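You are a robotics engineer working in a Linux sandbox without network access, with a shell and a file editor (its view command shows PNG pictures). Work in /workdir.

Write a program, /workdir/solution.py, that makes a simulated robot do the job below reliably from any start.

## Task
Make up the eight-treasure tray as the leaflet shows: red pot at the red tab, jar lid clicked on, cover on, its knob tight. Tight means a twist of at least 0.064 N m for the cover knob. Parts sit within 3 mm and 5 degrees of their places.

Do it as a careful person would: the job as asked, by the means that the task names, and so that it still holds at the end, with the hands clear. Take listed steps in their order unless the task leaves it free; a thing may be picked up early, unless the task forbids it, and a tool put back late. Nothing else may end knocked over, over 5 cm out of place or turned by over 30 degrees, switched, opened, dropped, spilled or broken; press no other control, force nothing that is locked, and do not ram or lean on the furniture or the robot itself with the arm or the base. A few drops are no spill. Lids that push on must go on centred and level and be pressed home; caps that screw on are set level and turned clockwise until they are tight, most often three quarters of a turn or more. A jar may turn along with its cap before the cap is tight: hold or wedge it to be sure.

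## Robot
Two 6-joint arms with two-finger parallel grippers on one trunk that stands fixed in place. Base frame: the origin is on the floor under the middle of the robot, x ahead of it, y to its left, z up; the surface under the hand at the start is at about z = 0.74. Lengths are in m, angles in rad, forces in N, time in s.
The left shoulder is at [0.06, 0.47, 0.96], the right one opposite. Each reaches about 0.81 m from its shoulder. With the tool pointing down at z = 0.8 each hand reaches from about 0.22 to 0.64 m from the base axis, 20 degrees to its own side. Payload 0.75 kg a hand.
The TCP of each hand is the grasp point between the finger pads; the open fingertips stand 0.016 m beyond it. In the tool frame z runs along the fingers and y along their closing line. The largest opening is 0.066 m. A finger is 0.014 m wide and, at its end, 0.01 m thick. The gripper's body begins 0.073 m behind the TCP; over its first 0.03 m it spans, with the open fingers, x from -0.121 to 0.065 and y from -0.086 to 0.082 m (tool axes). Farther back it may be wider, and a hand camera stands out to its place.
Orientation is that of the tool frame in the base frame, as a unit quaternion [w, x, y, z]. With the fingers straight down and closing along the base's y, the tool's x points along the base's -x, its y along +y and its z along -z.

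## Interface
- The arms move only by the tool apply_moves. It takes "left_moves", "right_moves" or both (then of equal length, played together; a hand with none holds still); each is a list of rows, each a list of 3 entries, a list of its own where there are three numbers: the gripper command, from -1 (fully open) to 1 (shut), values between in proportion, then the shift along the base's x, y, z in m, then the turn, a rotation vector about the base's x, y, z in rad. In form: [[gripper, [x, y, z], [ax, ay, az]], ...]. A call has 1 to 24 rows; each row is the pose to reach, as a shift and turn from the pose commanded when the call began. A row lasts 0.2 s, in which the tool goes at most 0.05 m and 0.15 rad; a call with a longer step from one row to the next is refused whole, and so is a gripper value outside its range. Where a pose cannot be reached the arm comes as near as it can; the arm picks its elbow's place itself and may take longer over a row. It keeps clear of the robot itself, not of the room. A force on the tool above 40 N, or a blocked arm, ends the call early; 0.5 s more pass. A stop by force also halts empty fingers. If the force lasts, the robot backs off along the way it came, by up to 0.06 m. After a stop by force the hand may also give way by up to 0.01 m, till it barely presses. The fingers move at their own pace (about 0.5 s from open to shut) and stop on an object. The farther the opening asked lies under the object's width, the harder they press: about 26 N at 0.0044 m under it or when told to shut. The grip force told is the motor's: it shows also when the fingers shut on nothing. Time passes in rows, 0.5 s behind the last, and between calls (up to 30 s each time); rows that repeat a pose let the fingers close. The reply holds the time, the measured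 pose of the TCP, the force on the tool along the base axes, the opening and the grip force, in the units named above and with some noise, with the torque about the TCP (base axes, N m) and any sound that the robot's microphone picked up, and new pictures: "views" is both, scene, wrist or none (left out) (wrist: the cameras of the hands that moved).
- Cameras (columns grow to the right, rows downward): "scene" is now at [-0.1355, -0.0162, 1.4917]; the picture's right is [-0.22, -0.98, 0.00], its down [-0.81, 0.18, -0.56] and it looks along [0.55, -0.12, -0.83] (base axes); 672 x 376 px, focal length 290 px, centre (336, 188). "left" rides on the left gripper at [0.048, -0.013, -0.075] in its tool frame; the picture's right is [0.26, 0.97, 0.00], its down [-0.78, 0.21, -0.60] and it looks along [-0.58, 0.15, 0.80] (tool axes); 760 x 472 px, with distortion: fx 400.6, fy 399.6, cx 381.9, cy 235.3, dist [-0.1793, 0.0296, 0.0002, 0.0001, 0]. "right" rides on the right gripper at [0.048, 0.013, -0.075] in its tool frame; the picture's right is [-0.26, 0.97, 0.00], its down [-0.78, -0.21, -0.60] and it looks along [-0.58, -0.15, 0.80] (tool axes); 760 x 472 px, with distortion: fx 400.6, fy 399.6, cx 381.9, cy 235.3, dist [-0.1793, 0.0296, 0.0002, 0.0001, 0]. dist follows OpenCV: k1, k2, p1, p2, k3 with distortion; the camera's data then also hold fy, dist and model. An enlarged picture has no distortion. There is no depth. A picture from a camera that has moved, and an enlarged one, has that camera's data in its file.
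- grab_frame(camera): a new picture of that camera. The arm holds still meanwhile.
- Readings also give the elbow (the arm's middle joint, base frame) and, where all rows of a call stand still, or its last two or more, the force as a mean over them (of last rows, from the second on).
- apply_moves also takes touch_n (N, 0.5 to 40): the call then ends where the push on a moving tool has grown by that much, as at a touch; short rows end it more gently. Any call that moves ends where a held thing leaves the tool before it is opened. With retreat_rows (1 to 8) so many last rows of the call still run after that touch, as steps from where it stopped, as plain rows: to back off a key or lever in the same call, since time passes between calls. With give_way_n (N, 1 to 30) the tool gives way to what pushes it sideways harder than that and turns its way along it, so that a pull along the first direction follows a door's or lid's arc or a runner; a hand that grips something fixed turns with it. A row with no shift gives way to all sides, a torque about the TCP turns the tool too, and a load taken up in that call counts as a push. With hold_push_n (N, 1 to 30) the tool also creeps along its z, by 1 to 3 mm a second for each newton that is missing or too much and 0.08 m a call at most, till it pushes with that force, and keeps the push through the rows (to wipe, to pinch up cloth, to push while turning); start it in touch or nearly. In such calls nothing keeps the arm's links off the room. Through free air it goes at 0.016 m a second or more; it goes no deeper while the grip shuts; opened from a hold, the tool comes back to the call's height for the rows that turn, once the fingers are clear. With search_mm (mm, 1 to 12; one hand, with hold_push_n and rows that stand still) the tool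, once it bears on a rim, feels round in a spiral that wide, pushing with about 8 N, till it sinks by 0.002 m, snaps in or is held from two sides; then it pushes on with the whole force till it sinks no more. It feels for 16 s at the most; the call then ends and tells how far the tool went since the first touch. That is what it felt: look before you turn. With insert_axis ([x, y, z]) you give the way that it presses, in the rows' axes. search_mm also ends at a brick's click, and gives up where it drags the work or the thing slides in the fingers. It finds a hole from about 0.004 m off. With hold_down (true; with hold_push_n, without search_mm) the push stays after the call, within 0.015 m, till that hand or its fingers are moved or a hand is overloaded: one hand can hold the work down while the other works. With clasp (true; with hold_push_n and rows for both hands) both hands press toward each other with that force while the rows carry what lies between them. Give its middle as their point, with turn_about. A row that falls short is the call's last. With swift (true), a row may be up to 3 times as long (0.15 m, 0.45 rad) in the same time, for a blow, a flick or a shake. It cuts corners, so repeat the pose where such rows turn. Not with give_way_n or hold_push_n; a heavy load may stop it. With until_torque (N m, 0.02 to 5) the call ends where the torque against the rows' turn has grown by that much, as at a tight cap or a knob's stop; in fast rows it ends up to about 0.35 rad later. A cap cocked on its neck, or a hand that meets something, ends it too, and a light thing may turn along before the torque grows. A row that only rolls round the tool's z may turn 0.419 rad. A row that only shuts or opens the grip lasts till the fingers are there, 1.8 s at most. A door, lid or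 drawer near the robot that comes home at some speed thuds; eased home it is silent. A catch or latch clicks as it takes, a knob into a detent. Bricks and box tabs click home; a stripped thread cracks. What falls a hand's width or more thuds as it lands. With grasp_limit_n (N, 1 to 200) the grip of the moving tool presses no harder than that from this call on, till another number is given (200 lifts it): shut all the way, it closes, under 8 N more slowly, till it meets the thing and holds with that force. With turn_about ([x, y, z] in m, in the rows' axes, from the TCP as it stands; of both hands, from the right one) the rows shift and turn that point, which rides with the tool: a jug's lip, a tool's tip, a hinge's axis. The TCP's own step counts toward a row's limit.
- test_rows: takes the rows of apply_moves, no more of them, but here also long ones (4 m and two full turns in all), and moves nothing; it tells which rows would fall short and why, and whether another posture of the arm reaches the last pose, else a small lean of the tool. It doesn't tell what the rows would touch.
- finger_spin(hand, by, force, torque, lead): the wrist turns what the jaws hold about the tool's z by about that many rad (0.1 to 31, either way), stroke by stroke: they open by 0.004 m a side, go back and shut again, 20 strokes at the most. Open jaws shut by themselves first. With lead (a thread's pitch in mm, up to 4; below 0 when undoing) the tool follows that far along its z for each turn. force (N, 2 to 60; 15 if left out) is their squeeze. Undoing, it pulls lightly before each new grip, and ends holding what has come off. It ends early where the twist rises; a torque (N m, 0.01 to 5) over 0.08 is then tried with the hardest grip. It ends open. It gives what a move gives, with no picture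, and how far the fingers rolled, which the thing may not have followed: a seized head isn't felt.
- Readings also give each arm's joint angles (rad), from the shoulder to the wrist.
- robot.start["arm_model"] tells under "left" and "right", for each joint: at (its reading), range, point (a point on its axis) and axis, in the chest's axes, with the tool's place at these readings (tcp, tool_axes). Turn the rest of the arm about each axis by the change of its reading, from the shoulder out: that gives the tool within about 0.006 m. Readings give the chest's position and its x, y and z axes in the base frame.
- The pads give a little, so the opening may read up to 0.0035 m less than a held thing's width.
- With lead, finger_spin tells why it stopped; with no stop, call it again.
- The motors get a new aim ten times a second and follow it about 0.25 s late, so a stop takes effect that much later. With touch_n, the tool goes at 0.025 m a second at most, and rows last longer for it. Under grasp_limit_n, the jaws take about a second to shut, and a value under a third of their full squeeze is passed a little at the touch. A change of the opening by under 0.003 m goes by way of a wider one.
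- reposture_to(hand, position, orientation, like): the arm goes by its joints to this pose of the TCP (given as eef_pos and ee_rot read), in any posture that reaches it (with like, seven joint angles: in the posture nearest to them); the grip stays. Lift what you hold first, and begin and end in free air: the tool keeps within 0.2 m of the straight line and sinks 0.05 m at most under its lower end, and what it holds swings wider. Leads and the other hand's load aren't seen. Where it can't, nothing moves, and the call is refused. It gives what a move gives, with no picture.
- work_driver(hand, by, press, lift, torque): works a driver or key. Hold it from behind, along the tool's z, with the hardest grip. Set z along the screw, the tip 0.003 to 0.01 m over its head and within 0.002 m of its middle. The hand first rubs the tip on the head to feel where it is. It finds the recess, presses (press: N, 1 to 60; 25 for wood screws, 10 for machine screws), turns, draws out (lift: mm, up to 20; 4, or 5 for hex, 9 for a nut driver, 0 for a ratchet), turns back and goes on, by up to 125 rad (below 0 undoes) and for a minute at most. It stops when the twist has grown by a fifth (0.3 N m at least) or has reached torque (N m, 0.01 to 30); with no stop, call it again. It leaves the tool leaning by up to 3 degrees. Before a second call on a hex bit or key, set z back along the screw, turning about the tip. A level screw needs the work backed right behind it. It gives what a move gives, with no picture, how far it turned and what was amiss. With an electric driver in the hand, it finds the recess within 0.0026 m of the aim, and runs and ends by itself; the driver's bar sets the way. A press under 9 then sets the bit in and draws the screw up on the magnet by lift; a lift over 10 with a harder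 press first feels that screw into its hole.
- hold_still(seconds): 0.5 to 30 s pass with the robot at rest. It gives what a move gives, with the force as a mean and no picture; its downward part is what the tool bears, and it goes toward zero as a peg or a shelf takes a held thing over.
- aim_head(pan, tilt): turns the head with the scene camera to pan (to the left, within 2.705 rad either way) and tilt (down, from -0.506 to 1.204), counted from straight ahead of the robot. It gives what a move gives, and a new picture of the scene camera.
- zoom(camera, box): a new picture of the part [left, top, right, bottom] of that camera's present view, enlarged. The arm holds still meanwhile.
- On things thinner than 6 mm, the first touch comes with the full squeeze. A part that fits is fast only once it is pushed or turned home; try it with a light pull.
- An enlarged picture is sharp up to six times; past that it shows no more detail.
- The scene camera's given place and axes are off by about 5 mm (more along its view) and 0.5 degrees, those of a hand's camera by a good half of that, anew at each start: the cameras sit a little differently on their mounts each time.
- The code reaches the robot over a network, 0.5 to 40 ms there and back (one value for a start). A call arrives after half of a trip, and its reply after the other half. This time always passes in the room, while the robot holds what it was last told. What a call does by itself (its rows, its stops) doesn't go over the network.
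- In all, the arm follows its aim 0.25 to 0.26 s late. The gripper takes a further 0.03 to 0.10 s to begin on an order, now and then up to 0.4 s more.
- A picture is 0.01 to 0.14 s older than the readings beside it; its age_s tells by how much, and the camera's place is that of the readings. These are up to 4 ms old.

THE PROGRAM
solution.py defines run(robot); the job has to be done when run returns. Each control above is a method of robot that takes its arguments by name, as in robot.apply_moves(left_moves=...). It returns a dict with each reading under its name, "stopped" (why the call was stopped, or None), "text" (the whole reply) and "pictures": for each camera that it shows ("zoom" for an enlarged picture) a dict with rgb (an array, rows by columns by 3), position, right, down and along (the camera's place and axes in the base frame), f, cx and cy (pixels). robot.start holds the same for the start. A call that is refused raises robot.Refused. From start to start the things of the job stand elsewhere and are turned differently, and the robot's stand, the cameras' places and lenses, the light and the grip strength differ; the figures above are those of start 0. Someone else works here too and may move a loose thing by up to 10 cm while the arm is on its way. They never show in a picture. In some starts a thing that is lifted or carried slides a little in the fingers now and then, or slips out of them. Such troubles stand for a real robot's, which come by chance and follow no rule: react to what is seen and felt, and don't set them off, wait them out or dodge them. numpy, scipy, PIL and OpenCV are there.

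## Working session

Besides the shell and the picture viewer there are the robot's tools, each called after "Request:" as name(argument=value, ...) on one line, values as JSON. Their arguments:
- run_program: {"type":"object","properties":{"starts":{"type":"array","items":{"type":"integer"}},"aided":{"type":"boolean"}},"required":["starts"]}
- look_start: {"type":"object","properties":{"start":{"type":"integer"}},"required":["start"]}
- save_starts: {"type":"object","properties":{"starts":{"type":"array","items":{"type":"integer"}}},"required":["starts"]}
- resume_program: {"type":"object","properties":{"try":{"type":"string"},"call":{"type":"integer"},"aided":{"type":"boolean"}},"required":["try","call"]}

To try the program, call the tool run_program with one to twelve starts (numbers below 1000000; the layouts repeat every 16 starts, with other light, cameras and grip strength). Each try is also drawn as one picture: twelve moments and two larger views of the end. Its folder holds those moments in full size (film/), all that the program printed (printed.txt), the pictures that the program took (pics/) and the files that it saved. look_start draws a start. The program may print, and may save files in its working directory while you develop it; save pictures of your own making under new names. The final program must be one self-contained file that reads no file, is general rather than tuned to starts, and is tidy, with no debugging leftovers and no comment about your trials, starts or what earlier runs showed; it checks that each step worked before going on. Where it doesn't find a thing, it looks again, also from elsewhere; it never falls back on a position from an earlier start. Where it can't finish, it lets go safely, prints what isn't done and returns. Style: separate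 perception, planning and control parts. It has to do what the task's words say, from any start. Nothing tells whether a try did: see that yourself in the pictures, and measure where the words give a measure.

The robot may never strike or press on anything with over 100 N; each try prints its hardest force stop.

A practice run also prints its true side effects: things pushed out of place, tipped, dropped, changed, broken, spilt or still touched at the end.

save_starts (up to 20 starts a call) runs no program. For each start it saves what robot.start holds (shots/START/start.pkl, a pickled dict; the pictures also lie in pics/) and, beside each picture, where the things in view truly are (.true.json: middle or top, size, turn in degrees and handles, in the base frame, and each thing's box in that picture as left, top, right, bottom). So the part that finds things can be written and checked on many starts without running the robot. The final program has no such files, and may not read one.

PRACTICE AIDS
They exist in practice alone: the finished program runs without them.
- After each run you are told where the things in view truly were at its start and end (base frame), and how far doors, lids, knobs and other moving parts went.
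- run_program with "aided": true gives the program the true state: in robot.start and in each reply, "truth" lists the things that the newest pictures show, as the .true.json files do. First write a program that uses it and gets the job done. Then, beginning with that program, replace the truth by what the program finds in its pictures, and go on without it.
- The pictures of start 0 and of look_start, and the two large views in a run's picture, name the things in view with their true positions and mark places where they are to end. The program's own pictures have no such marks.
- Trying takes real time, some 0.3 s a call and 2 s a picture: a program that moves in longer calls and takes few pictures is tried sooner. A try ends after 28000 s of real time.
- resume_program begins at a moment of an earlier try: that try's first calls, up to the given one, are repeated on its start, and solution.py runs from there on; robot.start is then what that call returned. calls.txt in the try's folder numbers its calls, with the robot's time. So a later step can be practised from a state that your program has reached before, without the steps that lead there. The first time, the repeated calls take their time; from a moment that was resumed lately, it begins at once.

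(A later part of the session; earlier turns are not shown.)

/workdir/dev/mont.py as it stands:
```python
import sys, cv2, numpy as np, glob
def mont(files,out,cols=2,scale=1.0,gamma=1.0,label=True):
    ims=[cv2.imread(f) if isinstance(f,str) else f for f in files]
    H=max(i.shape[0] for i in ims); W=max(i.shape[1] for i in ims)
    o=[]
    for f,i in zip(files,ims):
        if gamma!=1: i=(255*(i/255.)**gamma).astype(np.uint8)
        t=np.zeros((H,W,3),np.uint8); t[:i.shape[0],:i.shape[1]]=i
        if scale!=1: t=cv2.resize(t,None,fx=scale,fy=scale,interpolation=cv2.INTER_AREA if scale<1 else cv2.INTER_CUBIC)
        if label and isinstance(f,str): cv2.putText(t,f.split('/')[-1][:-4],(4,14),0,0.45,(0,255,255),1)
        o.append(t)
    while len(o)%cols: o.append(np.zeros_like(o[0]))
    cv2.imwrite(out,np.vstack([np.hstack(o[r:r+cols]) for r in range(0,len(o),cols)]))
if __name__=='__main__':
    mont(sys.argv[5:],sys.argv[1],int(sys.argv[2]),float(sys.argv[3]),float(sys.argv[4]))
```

Request:
run_program(starts=[0,1,2,3,4,5,6,7], aided=true)

```text
start 0: the program ran to its end; ended at 42 s after 33 calls; force stops 0; side effects: none; picture: runs/008_start0/film.png
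truly, at the start (base frame, m): lacquer tray middle [0.505, -0.025, 0.755], turned -90.0 degrees; red snack pot middle [0.316, -0.135, 0.765], turned -88.0 degrees; teal snack pot middle [0.432, -0.239, 0.765], turned -85.0 degrees; orange snack pot middle [0.304, 0.333, 0.765], turned 84.0 degrees; purple snack pot middle [0.312, 0.098, 0.765], turned -92.0 degrees; yellow snack pot middle [0.578, -0.262, 0.765], turned 5.0 degrees; blue snack pot middle [0.33, -0.017, 0.765], turned -94.0 degrees; pink snack pot middle [0.315, -0.263, 0.765], turned -80.0 degrees; green snack pot middle [0.328, 0.225, 0.765], turned -88.0 degrees; seed jar middle [0.342, -0.38, 0.763], turned -100.0 degrees; tray cover middle [0.506, 0.247, 0.767], turned -91.0 degrees; jar lid middle [0.476, -0.346, 0.746], turned 91.0 degrees; cover knob middle [0.61, -0.359, 0.753], turned 167.0 degrees; side board middle [0.47, -0.57, 0.795], turned -90.0 degrees; sign board middle [0.554, -0.57, 0.813], turned -90.0 degrees; side board middle [0.512, -0.57, 0.795], turned -90.0 degrees
truly, at the end (base frame, m): lacquer tray middle [0.505, -0.025, 0.755], turned -90.0 degrees; red snack pot middle [0.316, -0.135, 0.765], turned -88.0 degrees; teal snack pot middle [0.432, -0.239, 0.765], turned -85.0 degrees; orange snack pot middle [0.304, 0.333, 0.765], turned 84.0 degrees; purple snack pot middle [0.312, 0.098, 0.765], turned -92.0 degrees; yellow snack pot middle [0.578, -0.262, 0.765], turned 5.0 degrees; blue snack pot middle [0.33, -0.017, 0.765], turned -94.0 degrees; pink snack pot middle [0.315, -0.263, 0.765], turned -80.0 degrees; green snack pot middle [0.328, 0.225, 0.765], turned -88.0 degrees; seed jar middle [0.342, -0.38, 0.763], turned -100.0 degrees; tray cover middle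 [0.506, 0.247, 0.767], turned -91.0 degrees; jar lid middle [0.476, -0.346, 0.746], turned 91.0 degrees; cover knob middle [0.61, -0.359, 0.753], turned 167.0 degrees; express label middle [0.437, 0.58, 0.815], turned -90.0 degrees; cone shelf middle [0.331, -0.57, 0.757], turned -90.0 degrees; shelf rest middle [0.331, -0.57, 0.747], turned -90.0 degrees
truly, parts that move: gift box right inner wall turns from 90 (shut) to 0 (open) degrees: 0 at the start, 0 to 0 on the way, 0 at the end; gift box right wall top turns from 90 (shut) to 0 (open) degrees: 0 at the start, 0 to 0 on the way, 0 at the end

start 1: the program ran to its end; ended at 42 s after 33 calls; force stops 0; side effects: none; picture: runs/008_start1/film.png
truly, at the start (base frame, m): lacquer tray middle [0.505, -0.025, 0.755], turned -90.0 degrees; red snack pot middle [0.315, -0.142, 0.765], turned -88.0 degrees; teal snack pot middle [0.448, -0.221, 0.765], turned 95.0 degrees; orange snack pot middle [0.325, 0.36, 0.765], turned 142.0 degrees; purple snack pot middle [0.324, 0.092, 0.765], turned -91.0 degrees; yellow snack pot middle [0.579, -0.244, 0.765], turned -73.0 degrees; blue snack pot middle [0.326, -0.016, 0.765], turned -96.0 degrees; pink snack pot middle [0.339, -0.274, 0.765], turned -91.0 degrees; green snack pot middle [0.321, 0.208, 0.765], turned -128.0 degrees; seed jar middle [0.378, -0.383, 0.763], turned 175.0 degrees; tray cover middle [0.521, 0.25, 0.767], turned -90.0 degrees; jar lid middle [0.495, -0.384, 0.746], turned 139.0 degrees; cover knob middle [0.704, -0.298, 0.753], turned -77.0 degrees; leaflet middle [0.748, -0.005, 0.873], turned -90.0 degrees
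truly, at the end (base frame, m): lacquer tray middle [0.505, -0.025, 0.755], turned -90.0 degrees; red snack pot middle [0.315, -0.142, 0.765], turned -88.0 degrees; teal snack pot middle [0.448, -0.221, 0.765], turned 95.0 degrees; orange snack pot middle [0.325, 0.36, 0.765], turned 142.0 degrees; purple snack pot middle [0.324, 0.092, 0.765], turned -91.0 degrees; yellow snack pot middle [0.579, -0.244, 0.765], turned -73.0 degrees; blue snack pot middle [0.326, -0.016, 0.765], turned -96.0 degrees; pink snack pot middle [0.339, -0.274, 0.765], turned -91.0 degrees; green snack pot middle [0.321, 0.208, 0.765], turned -128.0 degrees; seed jar middle [0.378, -0.383, 0.763], turned 175.0 degrees; tray cover middle [0.521, 0.25, 0.767], turned -90.0 degrees; jar lid middle [0.495, -0.384, 0.746], turned 139.0 degrees; cover knob middle [0.704, -0.298, 0.753], turned -77.0 degrees; express label middle [0.437, 0.58, 0.815], turned -90.0 degrees; cone shelf middle [0.331, -0.57, 0.757], turned -90.0 degrees; shelf rest middle [0.331, -0.57, 0.747], turned -90.0 degrees
truly, parts that move: gift box right inner wall turns from 90 (shut) to 0 (open) degrees: 0 at the start, 0 to 0 on the way, 0 at the end; gift box right wall top turns from 90 (shut) to 0 (open) degrees: 0 at the start, 0 to 0 on the way, 0 at the end

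start 2: the program ran to its end; ended at 47 s after 34 calls; force stops 0; side effects: none; picture: runs/008_start2/film.png
truly, at the start (base frame, m): lacquer tray middle [0.505, -0.025, 0.755], turned -90.0 degrees; red snack pot middle [0.327, -0.121, 0.765], turned -93.0 degrees; teal snack pot middle [0.427, -0.253, 0.765], turned -82.0 degrees; orange snack pot middle [0.317, 0.395, 0.765], turned 59.0 degrees; purple snack pot middle [0.331, 0.093, 0.765], turned -91.0 degrees; yellow snack pot middle [0.577, -0.265, 0.765], turned 53.0 degrees; blue snack pot middle [0.33, -0.017, 0.765], turned -94.0 degrees; pink snack pot middle [0.325, -0.232, 0.765], turned -91.0 degrees; green snack pot middle [0.324, 0.231, 0.765], turned -87.0 degrees; seed jar middle [0.309, -0.37, 0.763], turned -69.0 degrees; tray cover middle [0.51, 0.235, 0.767], turned -86.0 degrees; jar lid middle [0.404, -0.382, 0.746], turned 112.0 degrees; cover knob middle [0.63, -0.371, 0.753], turned -48.0 degrees; side board middle [0.47, -0.57, 0.795], turned -90.0 degrees; label rail middle [0.428, -0.57, 0.771], turned -90.0 degrees; side board middle [0.512, -0.57, 0.795], turned -90.0 degrees
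truly, at the end (base frame, m): lacquer tray middle [0.505, -0.025, 0.755], turned -90.0 degrees; red snack pot middle [0.327, -0.121, 0.765], turned -93.0 degrees; teal snack pot middle [0.427, -0.253, 0.765], turned -82.0 degrees; orange snack pot middle [0.317, 0.395, 0.765], turned 59.0 degrees; purple snack pot middle [0.331, 0.093, 0.765], turned -91.0 degrees; yellow snack pot middle [0.577, -0.265, 0.765], turned 53.0 degrees; blue snack pot middle [0.33, -0.017, 0.765], turned -94.0 degrees; pink snack pot middle [0.325, -0.232, 0.765], turned -91.0 degrees; green snack pot middle [0.324, 0.231, 0.765], turned -87.0 degrees; seed jar middle [0.309, -0.37, 0.763], turned -69.0 degrees; tray cover middle [0.51, 0.235, 0.767], turned -86.0 degrees; jar lid middle [0.404, -0.382, 0.746], turned 112.0 degrees; cover knob middle [0.63, -0.371, 0.753], turned -48.0 degrees; express label middle [0.437, 0.58, 0.815], turned -90.0 degrees; cone shelf middle [0.331, -0.57, 0.757], turned -90.0 degrees; shelf rest middle [0.331, -0.57, 0.747], turned -90.0 degrees
truly, parts that move: gift box right inner wall turns from 90 (shut) to 0 (open) degrees: 0 at the start, 0 to 0 on the way, 0 at the end; gift box right wall top turns from 90 (shut) to 0 (open) degrees: 0 at the start, 0 to 0 on the way, 0 at the end

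start 3: the program ran to its end; ended at 48 s after 33 calls; force stops 0; side effects: none; picture: runs/008_start3/film.png
truly, at the start (base frame, m): lacquer tray middle [0.505, -0.025, 0.755], turned -90.0 degrees; red snack pot middle [0.326, -0.137, 0.765], turned -93.0 degrees; teal snack pot middle [0.445, -0.207, 0.765], turned -11.0 degrees; orange snack pot middle [0.312, 0.378, 0.765], turned -60.0 degrees; purple snack pot middle [0.321, 0.097, 0.765], turned -94.0 degrees; yellow snack pot middle [0.575, -0.21, 0.765], turned -152.0 degrees; blue snack pot middle [0.32, -0.021, 0.765], turned -94.0 degrees; pink snack pot middle [0.34, -0.241, 0.765], turned -86.0 degrees; green snack pot middle [0.321, 0.256, 0.765], turned -80.0 degrees; seed jar middle [0.35, -0.389, 0.763], turned -96.0 degrees; tray cover middle [0.511, 0.259, 0.767], turned -86.0 degrees; jar lid middle [0.427, -0.317, 0.746], turned 2.0 degrees; cover knob middle [0.534, -0.352, 0.753], turned 148.0 degrees; side board middle [0.47, -0.57, 0.795], turned -90.0 degrees; side board middle [0.512, -0.57, 0.795], turned -90.0 degrees; sign board middle [0.554, -0.57, 0.813], turned -90.0 degrees
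truly, at the end (base frame, m): lacquer tray middle [0.505, -0.025, 0.755], turned -90.0 degrees; red snack pot middle [0.326, -0.137, 0.765], turned -93.0 degrees; teal snack pot middle [0.445, -0.207, 0.765], turned -11.0 degrees; orange snack pot middle [0.312, 0.378, 0.765], turned -60.0 degrees; purple snack pot middle [0.321, 0.097, 0.765], turned -94.0 degrees; yellow snack pot middle [0.575, -0.21, 0.765], turned -152.0 degrees; blue snack pot middle [0.32, -0.021, 0.765], turned -94.0 degrees; pink snack pot middle [0.34, -0.241, 0.765], turned -86.0 degrees; green snack pot middle [0.321, 0.256, 0.765], turned -80.0 degrees; seed jar middle [0.35, -0.389, 0.763], turned -96.0 degrees; tray cover middle [0.511, 0.259, 0.767], turned -86.0 degrees; jar lid middle [0.427, -0.317, 0.746], turned 2.0 degrees; cover knob middle [0.534, -0.352, 0.753], turned 148.0 degrees; express label middle [0.437, 0.58, 0.815], turned -90.0 degrees; cone shelf middle [0.331, -0.57, 0.757], turned -90.0 degrees; shelf rest middle [0.331, -0.57, 0.747], turned -90.0 degrees
truly, parts that move: gift box right inner wall turns from 90 (shut) to 0 (open) degrees: 0 at the start, 0 to 0 on the way, 0 at the end; gift box right wall top turns from 90 (shut) to 0 (open) degrees: 0 at the start, 0 to 0 on the way, 0 at the end

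start 4: the program ran to its end; ended at 44 s after 33 calls; force stops 0; side effects: none; picture: runs/008_start4/film.png
truly, at the start (base frame, m): lacquer tray middle [0.605, 0.075, 0.755], turned -90.0 degrees; red snack pot middle [0.395, -0.039, 0.765], turned 25.0 degrees; teal snack pot middle [0.558, -0.129, 0.765], turned -73.0 degrees; orange snack pot middle [0.42, 0.423, 0.765], turned -171.0 degrees; purple snack pot middle [0.419, 0.195, 0.765], turned -94.0 degrees; yellow snack pot middle [0.681, -0.153, 0.765], turned -71.0 degrees; blue snack pot middle [0.424, 0.078, 0.765], turned -99.0 degrees; pink snack pot middle [0.393, -0.232, 0.765], turned 21.0 degrees; green snack pot middle [0.429, 0.304, 0.765], turned -92.0 degrees; seed jar middle [0.498, -0.238, 0.763], turned -157.0 degrees; tray cover middle [0.613, 0.336, 0.767], turned -91.0 degrees; jar lid middle [0.615, -0.275, 0.746], turned -89.0 degrees; cover knob middle [0.708, -0.261, 0.753], turned 36.0 degrees
truly, at the end (base frame, m): lacquer tray middle [0.605, 0.075, 0.755], turned -90.0 degrees; red snack pot middle [0.395, -0.039, 0.765], turned 25.0 degrees; teal snack pot middle [0.558, -0.129, 0.765], turned -73.0 degrees; orange snack pot middle [0.42, 0.423, 0.765], turned -171.0 degrees; purple snack pot middle [0.419, 0.195, 0.765], turned -94.0 degrees; yellow snack pot middle [0.681, -0.153, 0.765], turned -71.0 degrees; blue snack pot middle [0.424, 0.078, 0.765], turned -99.0 degrees; pink snack pot middle [0.393, -0.232, 0.765], turned 21.0 degrees; green snack pot middle [0.429, 0.304, 0.765], turned -92.0 degrees; seed jar middle [0.498, -0.238, 0.763], turned -157.0 degrees; tray cover middle [0.613, 0.336, 0.767], turned -91.0 degrees;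 jar lid middle [0.615, -0.275, 0.746], turned -89.0 degrees; cover knob middle [0.708, -0.261, 0.753], turned 36.0 degrees; cone shelf middle [0.431, -0.47, 0.757], turned -90.0 degrees; shelf rest middle [0.431, -0.47, 0.747], turned -90.0 degrees; express label middle [0.537, 0.68, 0.815], turned -90.0 degrees
truly, parts that move: gift box right inner wall turns from 90 (shut) to 0 (open) degrees: 0 at the start, 0 to 0 on the way, 0 at the end; gift box right wall top turns from 90 (shut) to 0 (open) degrees: 0 at the start, 0 to 0 on the way, 0 at the end

start 5: the program ran to its end; ended at 47 s after 33 calls; force stops 0; side effects: none; picture: runs/008_start5/film.png
truly, at the start (base frame, m): lacquer tray middle [0.505, -0.025, 0.755], turned -90.0 degrees; red snack pot middle [0.33, -0.128, 0.765], turned -87.0 degrees; teal snack pot middle [0.472, -0.253, 0.765], turned -75.0 degrees; orange snack pot middle [0.328, 0.322, 0.765], turned 170.0 degrees; purple snack pot middle [0.306, 0.089, 0.765], turned -171.0 degrees; yellow snack pot middle [0.665, -0.276, 0.765], turned 179.0 degrees; blue snack pot middle [0.324, -0.017, 0.765], turned -85.0 degrees; pink snack pot middle [0.356, -0.278, 0.765], turned -82.0 degrees; green snack pot middle [0.313, 0.215, 0.765], turned -84.0 degrees; seed jar middle [0.383, -0.382, 0.763], turned 14.0 degrees; tray cover middle [0.521, 0.25, 0.767], turned -90.0 degrees; jar lid middle [0.567, -0.223, 0.746], turned 97.0 degrees; cover knob middle [0.627, -0.374, 0.753], turned -72.0 degrees; leaflet middle [0.748, -0.005, 0.873], turned -90.0 degrees
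truly, at the end (base frame, m): lacquer tray middle [0.505, -0.025, 0.755], turned -90.0 degrees; red snack pot middle [0.33, -0.128, 0.765], turned -87.0 degrees; teal snack pot middle [0.472, -0.253, 0.765], turned -75.0 degrees; orange snack pot middle [0.328, 0.322, 0.765], turned 170.0 degrees; purple snack pot middle [0.306, 0.089, 0.765], turned -171.0 degrees; yellow snack pot middle [0.665, -0.276, 0.765], turned 179.0 degrees; blue snack pot middle [0.324, -0.017, 0.765], turned -85.0 degrees; pink snack pot middle [0.356, -0.278, 0.765], turned -82.0 degrees; green snack pot middle [0.313, 0.215, 0.765], turned -84.0 degrees; seed jar middle [0.383, -0.382, 0.763], turned 14.0 degrees; tray cover middle [0.521, 0.25, 0.767], turned -90.0 degrees; jar lid middle [0.567, -0.223, 0.746], turned 97.0 degrees; cover knob middle [0.627, -0.374, 0.753], turned -72.0 degrees; express label middle [0.437, 0.58, 0.815], turned -90.0 degrees; cone shelf middle [0.331, -0.57, 0.757], turned -90.0 degrees; shelf rest middle [0.331, -0.57, 0.747], turned -90.0 degrees
truly, parts that move: gift box right inner wall turns from 90 (shut) to 0 (open) degrees: 0 at the start, 0 to 0 on the way, 0 at the end; gift box right wall top turns from 90 (shut) to 0 (open) degrees: 0 at the start, 0 to 0 on the way, 0 at the end

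start 6: the program ran to its end; ended at 41 s after 33 calls; force stops 0; side effects: none; picture: runs/008_start6/film.png
truly, at the start (base frame, m): lacquer tray middle [0.505, 0.025, 0.755], turned -90.0 degrees; red snack pot middle [0.319, -0.077, 0.765], turned -90.0 degrees; teal snack pot middle [0.475, -0.199, 0.765], turned -129.0 degrees; orange snack pot middle [0.319, 0.414, 0.765], turned -117.0 degrees; purple snack pot middle [0.326, 0.148, 0.765], turned -95.0 degrees; yellow snack pot middle [0.591, -0.165, 0.765], turned -93.0 degrees; blue snack pot middle [0.316, 0.032, 0.765], turned -89.0 degrees; pink snack pot middle [0.349, -0.189, 0.765], turned -156.0 degrees; green snack pot middle [0.323, 0.294, 0.765], turned -91.0 degrees; seed jar middle [0.376, -0.326, 0.763], turned -72.0 degrees; tray cover middle [0.521, 0.3, 0.767], turned -90.0 degrees; jar lid middle [0.499, -0.317, 0.746], turned 94.0 degrees; cover knob middle [0.568, -0.277, 0.753], turned -57.0 degrees; side board middle [0.47, -0.52, 0.795], turned -90.0 degrees; label rail middle [0.428, -0.52, 0.771], turned -90.0 degrees; cone shelf middle [0.331, -0.52, 0.757], turned -90.0 degrees
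truly, at the end (base frame, m): lacquer tray middle [0.505, 0.025, 0.755], turned -90.0 degrees; red snack pot middle [0.319, -0.077, 0.765], turned -90.0 degrees; teal snack pot middle [0.475, -0.199, 0.765], turned -129.0 degrees; orange snack pot middle [0.319, 0.414, 0.765], turned -117.0 degrees; purple snack pot middle [0.326, 0.148, 0.765], turned -95.0 degrees; yellow snack pot middle [0.591, -0.165, 0.765], turned -93.0 degrees; blue snack pot middle [0.316, 0.032, 0.765], turned -89.0 degrees; pink snack pot middle [0.349, -0.189, 0.765], turned -156.0 degrees; green snack pot middle [0.323, 0.294, 0.765], turned -91.0 degrees; seed jar middle [0.376, -0.326, 0.763], turned -72.0 degrees; tray cover middle [0.521, 0.3, 0.767], turned -90.0 degrees; jar lid middle [0.499, -0.317, 0.746], turned 94.0 degrees; cover knob middle [0.568, -0.277, 0.753], turned -57.0 degrees; express label middle [0.437, 0.63, 0.815], turned -90.0 degrees; cone shelf middle [0.331, -0.52, 0.757], turned -90.0 degrees; shelf rest middle [0.331, -0.52, 0.747], turned -90.0 degrees
truly, parts that move: gift box right inner wall turns from 90 (shut) to 0 (open) degrees: 0 at the start, 0 to 0 on the way, 0 at the end

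start 7: the program ran to its end; ended at 55 s after 34 calls; force stops 0; side effects: none; picture: runs/008_start7/film.png
truly, at the start (base frame, m): lacquer tray middle [0.554, 0.025, 0.755], turned -90.0 degrees; red snack pot middle [0.365, -0.081, 0.765], turned -89.0 degrees; teal snack pot middle [0.495, -0.159, 0.765], turned -4.0 degrees; orange snack pot middle [0.335, 0.416, 0.765], turned 82.0 degrees; purple snack pot middle [0.38, 0.146, 0.765], turned -92.0 degrees; yellow snack pot middle [0.622, -0.19, 0.765], turned 127.0 degrees; blue snack pot middle [0.361, 0.034, 0.765], turned -91.0 degrees; pink snack pot middle [0.388, -0.191, 0.765], turned -91.0 degrees; green snack pot middle [0.364, 0.266, 0.765], turned -84.0 degrees; seed jar middle [0.405, -0.285, 0.763], turned -15.0 degrees; tray cover middle [0.555, 0.284, 0.767], turned -90.0 degrees; jar lid middle [0.525, -0.299, 0.746], turned -173.0 degrees; cover knob middle [0.666, -0.411, 0.753], turned -140.0 degrees
truly, at the end (base frame, m): lacquer tray middle [0.554, 0.025, 0.755], turned -90.0 degrees; red snack pot middle [0.365, -0.081, 0.765], turned -89.0 degrees; teal snack pot middle [0.495, -0.159, 0.765], turned -4.0 degrees; orange snack pot middle [0.335, 0.416, 0.765], turned 82.0 degrees; purple snack pot middle [0.38, 0.146, 0.765], turned -92.0 degrees; yellow snack pot middle [0.622, -0.19, 0.765], turned 127.0 degrees; blue snack pot middle [0.361, 0.034, 0.765], turned -91.0 degrees; pink snack pot middle [0.388, -0.191, 0.765], turned -91.0 degrees; green snack pot middle [0.364, 0.266, 0.765], turned -84.0 degrees; seed jar middle [0.405, -0.285, 0.763], turned -15.0 degrees; tray cover middle [0.555, 0.284, 0.767], turned -90.0 degrees; jar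 lid middle [0.525, -0.299, 0.746], turned -173.0 degrees; cover knob middle [0.666, -0.411, 0.753], turned -140.0 degrees; cone shelf middle [0.381, -0.52, 0.757], turned -90.0 degrees; express label middle [0.487, 0.63, 0.815], turned -90.0 degrees; shelf rest middle [0.381, -0.52, 0.747], turned -90.0 degrees
truly, parts that move: gift box right inner wall turns from 90 (shut) to 0 (open) degrees: 0 at the start, 0 to 0 on the way, 0 at the end; gift box right wall top turns from 90 (shut) to 0 (open) degrees: 0 at the start, 0 to 0 on the way, 0 at the end
```

```bash
cd /workdir; ls runs
```

```text
002_start0
003_start0
004_start0
005_start0
006_start1
007_start1
008_start0
008_start1
008_start2
008_start3
008_start4
008_start5
008_start6
008_start7
```

Request:
run_program(starts=[8,9,10,11,12,13,14,15], aided=true)

```text
start 8: the program ran to its end; ended at 51 s after 34 calls; force stops 0; side effects: none; picture: runs/009_start8/film.png
truly, at the start (base frame, m): lacquer tray middle [0.505, -0.025, 0.755], turned -90.0 degrees; red snack pot middle [0.33, -0.128, 0.765], turned -87.0 degrees; teal snack pot middle [0.454, -0.219, 0.765], turned -104.0 degrees; orange snack pot middle [0.329, 0.319, 0.765], turned 93.0 degrees; purple snack pot middle [0.33, 0.096, 0.765], turned -92.0 degrees; yellow snack pot middle [0.566, -0.231, 0.765], turned -92.0 degrees; blue snack pot middle [0.324, -0.023, 0.765], turned -93.0 degrees; pink snack pot middle [0.318, -0.255, 0.765], turned -74.0 degrees; green snack pot middle [0.315, 0.208, 0.765], turned -95.0 degrees; seed jar middle [0.309, -0.355, 0.763], turned -93.0 degrees; tray cover middle [0.516, 0.236, 0.767], turned -91.0 degrees; jar lid middle [0.437, -0.352, 0.746], turned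 48.0 degrees; cover knob middle [0.558, -0.325, 0.753], turned 142.0 degrees; side board middle [0.47, -0.57, 0.795], turned -90.0 degrees; label rail middle [0.428, -0.57, 0.771], turned -90.0 degrees; cone shelf middle [0.331, -0.57, 0.757], turned -90.0 degrees
truly, at the end (base frame, m): lacquer tray middle [0.505, -0.025, 0.755], turned -90.0 degrees; red snack pot middle [0.33, -0.128, 0.765], turned -87.0 degrees; teal snack pot middle [0.454, -0.219, 0.765], turned -104.0 degrees; orange snack pot middle [0.329, 0.319, 0.765], turned 93.0 degrees; purple snack pot middle [0.33, 0.096, 0.765], turned -92.0 degrees; yellow snack pot middle [0.566, -0.231, 0.765], turned -92.0 degrees; blue snack pot middle [0.324, -0.023, 0.765], turned -93.0 degrees; pink snack pot middle [0.318, -0.255, 0.765], turned -74.0 degrees; green snack pot middle [0.315, 0.208, 0.765], turned -95.0 degrees; seed jar middle [0.309, -0.355, 0.763], turned -93.0 degrees; tray cover middle [0.516, 0.236, 0.767], turned -91.0 degrees; jar lid middle [0.437, -0.352, 0.746], turned 48.0 degrees; cover knob middle [0.558, -0.325, 0.753], turned 142.0 degrees; express label middle [0.437, 0.58, 0.815], turned -90.0 degrees; cone shelf middle [0.331, -0.57, 0.757], turned -90.0 degrees; shelf rest middle [0.331, -0.57, 0.747], turned -90.0 degrees
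truly, parts that move: gift box right inner wall turns from 90 (shut) to 0 (open) degrees: 0 at the start, 0 to 0 on the way, 0 at the end; gift box right wall top turns from 90 (shut) to 0 (open) degrees: 0 at the start, 0 to 0 on the way, 0 at the end

start 9: the program ran to its end; ended at 47 s after 34 calls; force stops 0; side effects: none; picture: runs/009_start9/film.png
truly, at the start (base frame, m): lacquer tray middle [0.555, 0.025, 0.755], turned -90.0 degrees; red snack pot middle [0.376, -0.078, 0.765], turned -90.0 degrees; teal snack pot middle [0.489, -0.181, 0.765], turned -78.0 degrees; orange snack pot middle [0.332, 0.38, 0.765], turned 66.0 degrees; purple snack pot middle [0.369, 0.15, 0.765], turned -81.0 degrees; yellow snack pot middle [0.614, -0.163, 0.765], turned 66.0 degrees; blue snack pot middle [0.349, 0.031, 0.765], turned 96.0 degrees; pink snack pot middle [0.38, -0.179, 0.765], turned -89.0 degrees; green snack pot middle [0.37, 0.265, 0.765], turned -95.0 degrees; seed jar middle [0.355, -0.282, 0.763], turned -93.0 degrees; tray cover middle [0.556, 0.299, 0.767], turned -91.0 degrees; jar lid middle [0.598, -0.318, 0.746], turned -102.0 degrees; cover knob middle [0.718, -0.311, 0.753], turned -165.0 degrees; cone shelf middle [0.381, -0.52, 0.757], turned -90.0 degrees; shelf rest middle [0.381, -0.52, 0.747], turned -90.0 degrees; label rail middle [0.478, -0.52, 0.771], turned -90.0 degrees
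truly, at the end (base frame, m): lacquer tray middle [0.555, 0.025, 0.755], turned -90.0 degrees; red snack pot middle [0.376, -0.078, 0.765], turned -90.0 degrees; teal snack pot middle [0.489, -0.181, 0.765], turned -78.0 degrees; orange snack pot middle [0.332, 0.38, 0.765], turned 66.0 degrees; purple snack pot middle [0.369, 0.15, 0.765], turned -81.0 degrees; yellow snack pot middle [0.614, -0.163, 0.765], turned 66.0 degrees; blue snack pot middle [0.349, 0.031, 0.765], turned 96.0 degrees; pink snack pot middle [0.38, -0.179, 0.765], turned -89.0 degrees; green snack pot middle [0.37, 0.265, 0.765], turned -95.0 degrees; seed jar middle [0.355, -0.282, 0.763], turned -93.0 degrees; tray cover middle [0.556, 0.299, 0.767], turned -91.0 degrees; jar lid middle [0.598, -0.318, 0.746], turned -102.0 degrees; cover knob middle [0.718, -0.311, 0.753], turned -165.0 degrees; cone shelf middle [0.381, -0.52, 0.757], turned -90.0 degrees; express label middle [0.487, 0.63, 0.815], turned -90.0 degrees; shelf rest middle [0.381, -0.52, 0.747], turned -90.0 degrees
truly, parts that move: gift box right inner wall turns from 90 (shut) to 0 (open) degrees: 0 at the start, 0 to 0 on the way, 0 at the end; gift box right wall top turns from 90 (shut) to 0 (open) degrees: 0 at the start, 0 to 0 on the way, 0 at the end

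start 10: the program ran to its end; ended at 51 s after 33 calls; force stops 0; side effects: none; picture: runs/009_start10/film.png
truly, at the start (base frame, m): lacquer tray middle [0.505, 0.075, 0.755], turned -90.0 degrees; red snack pot middle [0.322, -0.029, 0.765], turned -73.0 degrees; teal snack pot middle [0.47, -0.102, 0.765], turned -89.0 degrees; orange snack pot middle [0.311, 0.436, 0.765], turned -93.0 degrees; purple snack pot middle [0.322, 0.199, 0.765], turned -94.0 degrees; yellow snack pot middle [0.581, -0.182, 0.765], turned -18.0 degrees; blue snack pot middle [0.33, 0.083, 0.765], turned -94.0 degrees; pink snack pot middle [0.306, -0.162, 0.765], turned 178.0 degrees; green snack pot middle [0.31, 0.323, 0.765], turned -89.0 degrees; seed jar middle [0.365, -0.277, 0.763], turned -84.0 degrees; tray cover middle [0.521, 0.35, 0.767], turned -90.0 degrees; jar lid middle [0.486, -0.284, 0.746], turned 82.0 degrees; cover knob middle [0.701, -0.275, 0.753], turned -56.0 degrees; side board middle [0.47, -0.47, 0.795], turned -90.0 degrees; label rail middle [0.428, -0.47, 0.771], turned -90.0 degrees; side board middle [0.512, -0.47, 0.795], turned -90.0 degrees
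truly, at the end (base frame, m): lacquer tray middle [0.505, 0.075, 0.755], turned -90.0 degrees; red snack pot middle [0.322, -0.029, 0.765], turned -73.0 degrees; teal snack pot middle [0.47, -0.102, 0.765], turned -89.0 degrees; orange snack pot middle [0.311, 0.436, 0.765], turned -93.0 degrees; purple snack pot middle [0.322, 0.199, 0.765], turned -94.0 degrees; yellow snack pot middle [0.581, -0.182, 0.765], turned -18.0 degrees; blue snack pot middle [0.33, 0.083, 0.765], turned -94.0 degrees; pink snack pot middle [0.306, -0.162, 0.765], turned 178.0 degrees; green snack pot middle [0.31, 0.323, 0.765], turned -89.0 degrees; seed jar middle [0.365, -0.277, 0.763], turned -84.0 degrees; tray cover middle [0.521, 0.35, 0.767], turned -90.0 degrees; jar lid middle [0.486, -0.284, 0.746], turned 82.0 degrees; cover knob middle [0.701, -0.275, 0.753], turned -56.0 degrees; express label middle [0.437, 0.68, 0.815], turned -90.0 degrees; cone shelf middle [0.331, -0.47, 0.757], turned -90.0 degrees; shelf rest middle [0.331, -0.47, 0.747], turned -90.0 degrees
truly, parts that move: gift box right inner wall turns from 90 (shut) to 0 (open) degrees: 0 at the start, 0 to 0 on the way, 0 at the end

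start 11: the program ran to its end; ended at 44 s after 33 calls; force stops 0; side effects: none; picture: runs/009_start11/film.png
truly, at the start (base frame, m): lacquer tray middle [0.505, -0.125, 0.755], turned -90.0 degrees; red snack pot middle [0.324, -0.223, 0.765], turned -95.0 degrees; teal snack pot middle [0.441, -0.349, 0.765], turned -72.0 degrees; orange snack pot middle [0.33, 0.246, 0.765], turned -161.0 degrees; purple snack pot middle [0.32, 0.005, 0.765], turned -90.0 degrees; yellow snack pot middle [0.565, -0.331, 0.765], turned -75.0 degrees; blue snack pot middle [0.322, -0.114, 0.765], turned -95.0 degrees; pink snack pot middle [0.326, -0.375, 0.765], turned -94.0 degrees; green snack pot middle [0.324, 0.121, 0.765], turned -85.0 degrees; seed jar middle [0.334, -0.48, 0.763], turned -111.0 degrees; tray cover middle [0.521, 0.15, 0.767], turned -90.0 degrees; jar lid middle [0.463, -0.478, 0.746], turned -164.0 degrees; cover knob middle [0.588, -0.463, 0.753], turned -97.0 degrees; side board middle [0.47, -0.67, 0.795], turned -90.0 degrees; label rail middle [0.428, -0.67, 0.771], turned -90.0 degrees; cone shelf middle [0.331, -0.67, 0.757], turned -90.0 degrees
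truly, at the end (base frame, m): lacquer tray middle [0.505, -0.125, 0.755], turned -90.0 degrees; red snack pot middle [0.324, -0.223, 0.765], turned -95.0 degrees; teal snack pot middle [0.441, -0.349, 0.765], turned -72.0 degrees; orange snack pot middle [0.33, 0.246, 0.765], turned -161.0 degrees; purple snack pot middle [0.32, 0.005, 0.765], turned -90.0 degrees; yellow snack pot middle [0.565, -0.331, 0.765], turned -75.0 degrees; blue snack pot middle [0.322, -0.114, 0.765], turned -95.0 degrees; pink snack pot middle [0.326, -0.375, 0.765], turned -94.0 degrees; green snack pot middle [0.324, 0.121, 0.765], turned -85.0 degrees; seed jar middle [0.334, -0.48, 0.763], turned -111.0 degrees; tray cover middle [0.521, 0.15, 0.767], turned -90.0 degrees; jar lid middle [0.463, -0.478, 0.746], turned -164.0 degrees; cover knob middle [0.588, -0.463, 0.753], turned -97.0 degrees; express label middle [0.437, 0.48, 0.815], turned -90.0 degrees; gift box right wall top middle [0.314, 0.575, 0.741], turned to 0.0 degrees (shut 90.0, open 0.0); gift box right inner wall middle [0.314, 0.536, 0.741], turned to 0.0 degrees (shut 90.0, open 0.0)
truly, parts that move: gift box right wall top turns from 90 (shut) to 0 (open) degrees: 0 at the start, 0 to 0 on the way, 0 at the end; gift box right inner wall turns from 90 (shut) to 0 (open) degrees: 0 at the start, 0 to 0 on the way, 0 at the end

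start 12: the program ran to its end; ended at 44 s after 33 calls; force stops 0; side effects: none; picture: runs/009_start12/film.png
truly, at the start (base frame, m): lacquer tray middle [0.505, -0.025, 0.755], turned -90.0 degrees; red snack pot middle [0.33, -0.128, 0.765], turned -87.0 degrees; teal snack pot middle [0.437, -0.243, 0.765], turned -83.0 degrees; orange snack pot middle [0.325, 0.392, 0.765], turned -110.0 degrees; purple snack pot middle [0.323, 0.094, 0.765], turned -89.0 degrees; yellow snack pot middle [0.541, -0.268, 0.765], turned -99.0 degrees; blue snack pot middle [0.325, -0.016, 0.765], turned -85.0 degrees; pink snack pot middle [0.333, -0.262, 0.765], turned -90.0 degrees; green snack pot middle [0.31, 0.232, 0.765], turned -97.0 degrees; seed jar middle [0.37, -0.368, 0.763], turned 44.0 degrees; tray cover middle [0.513, 0.244, 0.767], turned -89.0 degrees; jar lid middle [0.471, -0.373, 0.746], turned 164.0 degrees; cover knob middle [0.587, -0.37, 0.753], turned -40.0 degrees; leaflet middle [0.748, -0.005, 0.873], turned -90.0 degrees
truly, at the end (base frame, m): lacquer tray middle [0.505, -0.025, 0.755], turned -90.0 degrees; red snack pot middle [0.33, -0.128, 0.765], turned -87.0 degrees; teal snack pot middle [0.437, -0.243, 0.765], turned -83.0 degrees; orange snack pot middle [0.325, 0.392, 0.765], turned -110.0 degrees; purple snack pot middle [0.323, 0.094, 0.765], turned -89.0 degrees; yellow snack pot middle [0.541, -0.268, 0.765], turned -99.0 degrees; blue snack pot middle [0.325, -0.016, 0.765], turned -85.0 degrees; pink snack pot middle [0.333, -0.262, 0.765], turned -90.0 degrees; green snack pot middle [0.31, 0.232, 0.765], turned -97.0 degrees; seed jar middle [0.37, -0.368, 0.763], turned 44.0 degrees;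 tray cover middle [0.513, 0.244, 0.767], turned -89.0 degrees; jar lid middle [0.471, -0.373, 0.746], turned 164.0 degrees; cover knob middle [0.587, -0.37, 0.753], turned -40.0 degrees; express label middle [0.437, 0.58, 0.815], turned -90.0 degrees; cone shelf middle [0.331, -0.57, 0.757], turned -90.0 degrees; shelf rest middle [0.331, -0.57, 0.747], turned -90.0 degrees
truly, parts that move: gift box right inner wall turns from 90 (shut) to 0 (open) degrees: 0 at the start, 0 to 0 on the way, 0 at the end; gift box right wall top turns from 90 (shut) to 0 (open) degrees: 0 at the start, 0 to 0 on the way, 0 at the end

start 13: the program ran to its end; ended at 48 s after 33 calls; force stops 0; side effects: none; picture: runs/009_start13/film.png
truly, at the start (base frame, m): lacquer tray middle [0.505, -0.025, 0.755], turned -90.0 degrees; red snack pot middle [0.329, -0.134, 0.765], turned -89.0 degrees; teal snack pot middle [0.51, -0.253, 0.765], turned 0.0 degrees; orange snack pot middle [0.284, 0.319, 0.765], turned 160.0 degrees; purple snack pot middle [0.31, 0.092, 0.765], turned -87.0 degrees; yellow snack pot middle [0.72, -0.315, 0.765], turned -123.0 degrees; blue snack pot middle [0.319, -0.023, 0.765], turned -99.0 degrees; pink snack pot middle [0.366, -0.27, 0.765], turned -174.0 degrees; green snack pot middle [0.34, 0.207, 0.765], turned -90.0 degrees; seed jar middle [0.394, -0.364, 0.763], turned -77.0 degrees; tray cover middle [0.521, 0.25, 0.767], turned -90.0 degrees; jar lid middle [0.527, -0.351, 0.746], turned 71.0 degrees; cover knob middle [0.725, -0.406, 0.753], turned 25.0 degrees; side board middle [0.47, -0.57, 0.795], turned -90.0 degrees; label rail middle [0.428, -0.57, 0.771], turned -90.0 degrees; cone shelf middle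 [0.331, -0.57, 0.757], turned -90.0 degrees
truly, at the end (base frame, m): lacquer tray middle [0.505, -0.025, 0.755], turned -90.0 degrees; red snack pot middle [0.329, -0.134, 0.765], turned -89.0 degrees; teal snack pot middle [0.51, -0.253, 0.765], turned 0.0 degrees; orange snack pot middle [0.284, 0.319, 0.765], turned 160.0 degrees; purple snack pot middle [0.31, 0.092, 0.765], turned -87.0 degrees; yellow snack pot middle [0.72, -0.315, 0.765], turned -123.0 degrees; blue snack pot middle [0.319, -0.023, 0.765], turned -99.0 degrees; pink snack pot middle [0.366, -0.27, 0.765], turned -174.0 degrees; green snack pot middle [0.34, 0.207, 0.765], turned -90.0 degrees; seed jar middle [0.394, -0.364, 0.763], turned -77.0 degrees; tray cover middle [0.521, 0.25, 0.767], turned -90.0 degrees; jar lid middle [0.527, -0.351, 0.746], turned 71.0 degrees; cover knob middle [0.725, -0.406, 0.753], turned 25.0 degrees; express label middle [0.437, 0.58, 0.815], turned -90.0 degrees; cone shelf middle [0.331, -0.57, 0.757], turned -90.0 degrees; shelf rest middle [0.331, -0.57, 0.747], turned -90.0 degrees
truly, parts that move: gift box right inner wall turns from 90 (shut) to 0 (open) degrees: 0 at the start, 0 to 0 on the way, 0 at the end; gift box right wall top turns from 90 (shut) to 0 (open) degrees: 0 at the start, 0 to 0 on the way, 0 at the end

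start 14: the program ran to its end; ended at 45 s after 33 calls; force stops 0; side effects: none; picture: runs/009_start14/film.png
truly, at the start (base frame, m): lacquer tray middle [0.505, -0.125, 0.755], turned -90.0 degrees; red snack pot middle [0.314, -0.234, 0.765], turned -87.0 degrees; teal snack pot middle [0.432, -0.343, 0.765], turned -93.0 degrees; orange snack pot middle [0.345, 0.284, 0.765], turned 179.0 degrees; purple snack pot middle [0.314, -0.012, 0.765], turned -91.0 degrees; yellow snack pot middle [0.579, -0.32, 0.765], turned -174.0 degrees; blue snack pot middle [0.325, -0.119, 0.765], turned -97.0 degrees; pink snack pot middle [0.327, -0.35, 0.765], turned -87.0 degrees; green snack pot middle [0.313, 0.141, 0.765], turned -91.0 degrees; seed jar middle [0.356, -0.461, 0.763], turned -92.0 degrees; tray cover middle [0.521, 0.15, 0.767], turned -90.0 degrees; jar lid middle [0.504, -0.462, 0.746], turned 162.0 degrees; cover knob middle [0.658, -0.475, 0.753], turned -163.0 degrees; side board middle [0.47, -0.67, 0.795], turned -90.0 degrees; label rail middle [0.428, -0.67, 0.771], turned -90.0 degrees; side board middle [0.512, -0.67, 0.795], turned -90.0 degrees
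truly, at the end (base frame, m): lacquer tray middle [0.505, -0.125, 0.755], turned -90.0 degrees; red snack pot middle [0.314, -0.234, 0.765], turned -87.0 degrees; teal snack pot middle [0.432, -0.343, 0.765], turned -93.0 degrees; orange snack pot middle [0.345, 0.284, 0.765], turned 179.0 degrees; purple snack pot middle [0.314, -0.012, 0.765], turned -91.0 degrees; yellow snack pot middle [0.579, -0.32, 0.765], turned -174.0 degrees; blue snack pot middle [0.325, -0.119, 0.765], turned -97.0 degrees; pink snack pot middle [0.327, -0.35, 0.765], turned -87.0 degrees; green snack pot middle [0.313, 0.141, 0.765], turned -91.0 degrees; seed jar middle [0.356, -0.461, 0.763], turned -92.0 degrees; tray cover middle [0.521, 0.15, 0.767], turned -90.0 degrees; jar lid middle [0.504, -0.462, 0.746], turned 162.0 degrees; cover knob middle [0.658, -0.475, 0.753], turned -163.0 degrees; express label middle [0.437, 0.48, 0.815], turned -90.0 degrees; gift box right wall top middle [0.314, 0.575, 0.741], turned to 0.0 degrees (shut 90.0, open 0.0); gift box right inner wall middle [0.314, 0.536, 0.741], turned to 0.0 degrees (shut 90.0, open 0.0)
truly, parts that move: gift box right wall top turns from 90 (shut) to 0 (open) degrees: 0 at the start, 0 to 0 on the way, 0 at the end; gift box right inner wall turns from 90 (shut) to 0 (open) degrees: 0 at the start, 0 to 0 on the way, 0 at the end

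start 15: the program ran to its end; ended at 46 s after 33 calls; force stops 0; side effects: none; picture: runs/009_start15/film.png
truly, at the start (base frame, m): lacquer tray middle [0.555, -0.125, 0.755], turned -90.0 degrees; red snack pot middle [0.34, -0.216, 0.765], turned -177.0 degrees; teal snack pot middle [0.507, -0.345, 0.765], turned -127.0 degrees; orange snack pot middle [0.367, 0.262, 0.765], turned 156.0 degrees; purple snack pot middle [0.374, -0.002, 0.765], turned -91.0 degrees; yellow snack pot middle [0.643, -0.34, 0.765], turned 96.0 degrees; blue snack pot middle [0.381, -0.107, 0.765], turned -94.0 degrees; pink snack pot middle [0.369, -0.371, 0.765], turned 13.0 degrees; green snack pot middle [0.37, 0.109, 0.765], turned -84.0 degrees; seed jar middle [0.366, -0.476, 0.763], turned 151.0 degrees; tray cover middle [0.558, 0.154, 0.767], turned -93.0 degrees; jar lid middle [0.533, -0.463, 0.746], turned 169.0 degrees; cover knob middle [0.716, -0.478, 0.753], turned -65.0 degrees
truly, at the end (base frame, m): lacquer tray middle [0.555, -0.125, 0.755], turned -90.0 degrees; red snack pot middle [0.34, -0.216, 0.765], turned -177.0 degrees; teal snack pot middle [0.507, -0.345, 0.765], turned -127.0 degrees; orange snack pot middle [0.367, 0.262, 0.765], turned 156.0 degrees; purple snack pot middle [0.374, -0.002, 0.765], turned -91.0 degrees; yellow snack pot middle [0.643, -0.34, 0.765], turned 96.0 degrees; blue snack pot middle [0.381, -0.107, 0.765], turned -94.0 degrees; pink snack pot middle [0.369, -0.371, 0.765], turned 13.0 degrees; green snack pot middle [0.37, 0.109, 0.765], turned -84.0 degrees; seed jar middle [0.366, -0.476, 0.763], turned 151.0 degrees; tray cover middle [0.558, 0.154, 0.767], turned -93.0 degrees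; jar lid middle [0.533, -0.463, 0.746], turned 169.0 degrees; cover knob middle [0.716, -0.478, 0.753], turned -65.0 degrees; express label middle [0.487, 0.48, 0.815], turned -90.0 degrees; gift box right inner wall middle [0.364, 0.536, 0.741], turned to 0.0 degrees (shut 90.0, open 0.0); gift box right wall top middle [0.364, 0.575, 0.741], turned to 0.0 degrees (shut 90.0, open 0.0)
truly, parts that move: gift box right inner wall turns from 90 (shut) to 0 (open) degrees: 0 at the start, 0 to 0 on the way, 0 at the end; gift box right wall top turns from 90 (shut) to 0 (open) degrees: 0 at the start, 0 to 0 on the way, 0 at the end
```

```bash
cd /workdir; ls runs/008_start0/pics | tr '\n' ' '; python3 dev/mont.py tmp/a.png 4 0.72 0.8 $(for s in 0 1 2 3 4 5 6 7 8 9 10 11 12 13 14 15; do ls runs/00[89]_start$s/pics/008_zoom.png; done); python3 dev/mont.py tmp/b.png 2 1.2 0.8 runs/008_start4/pics/00[3-7]_*.png
```

```text
000_left.json 000_left.png 000_right.json 000_right.png 000_scene.json 000_scene.png 003_scene.json 003_scene.png 004_zoom.json 004_zoom.png 005_zoom.json 005_zoom.png 006_zoom.json 006_zoom.png 007_zoom.json 007_zoom.png 008_zoom.json 008_zoom.png 
```

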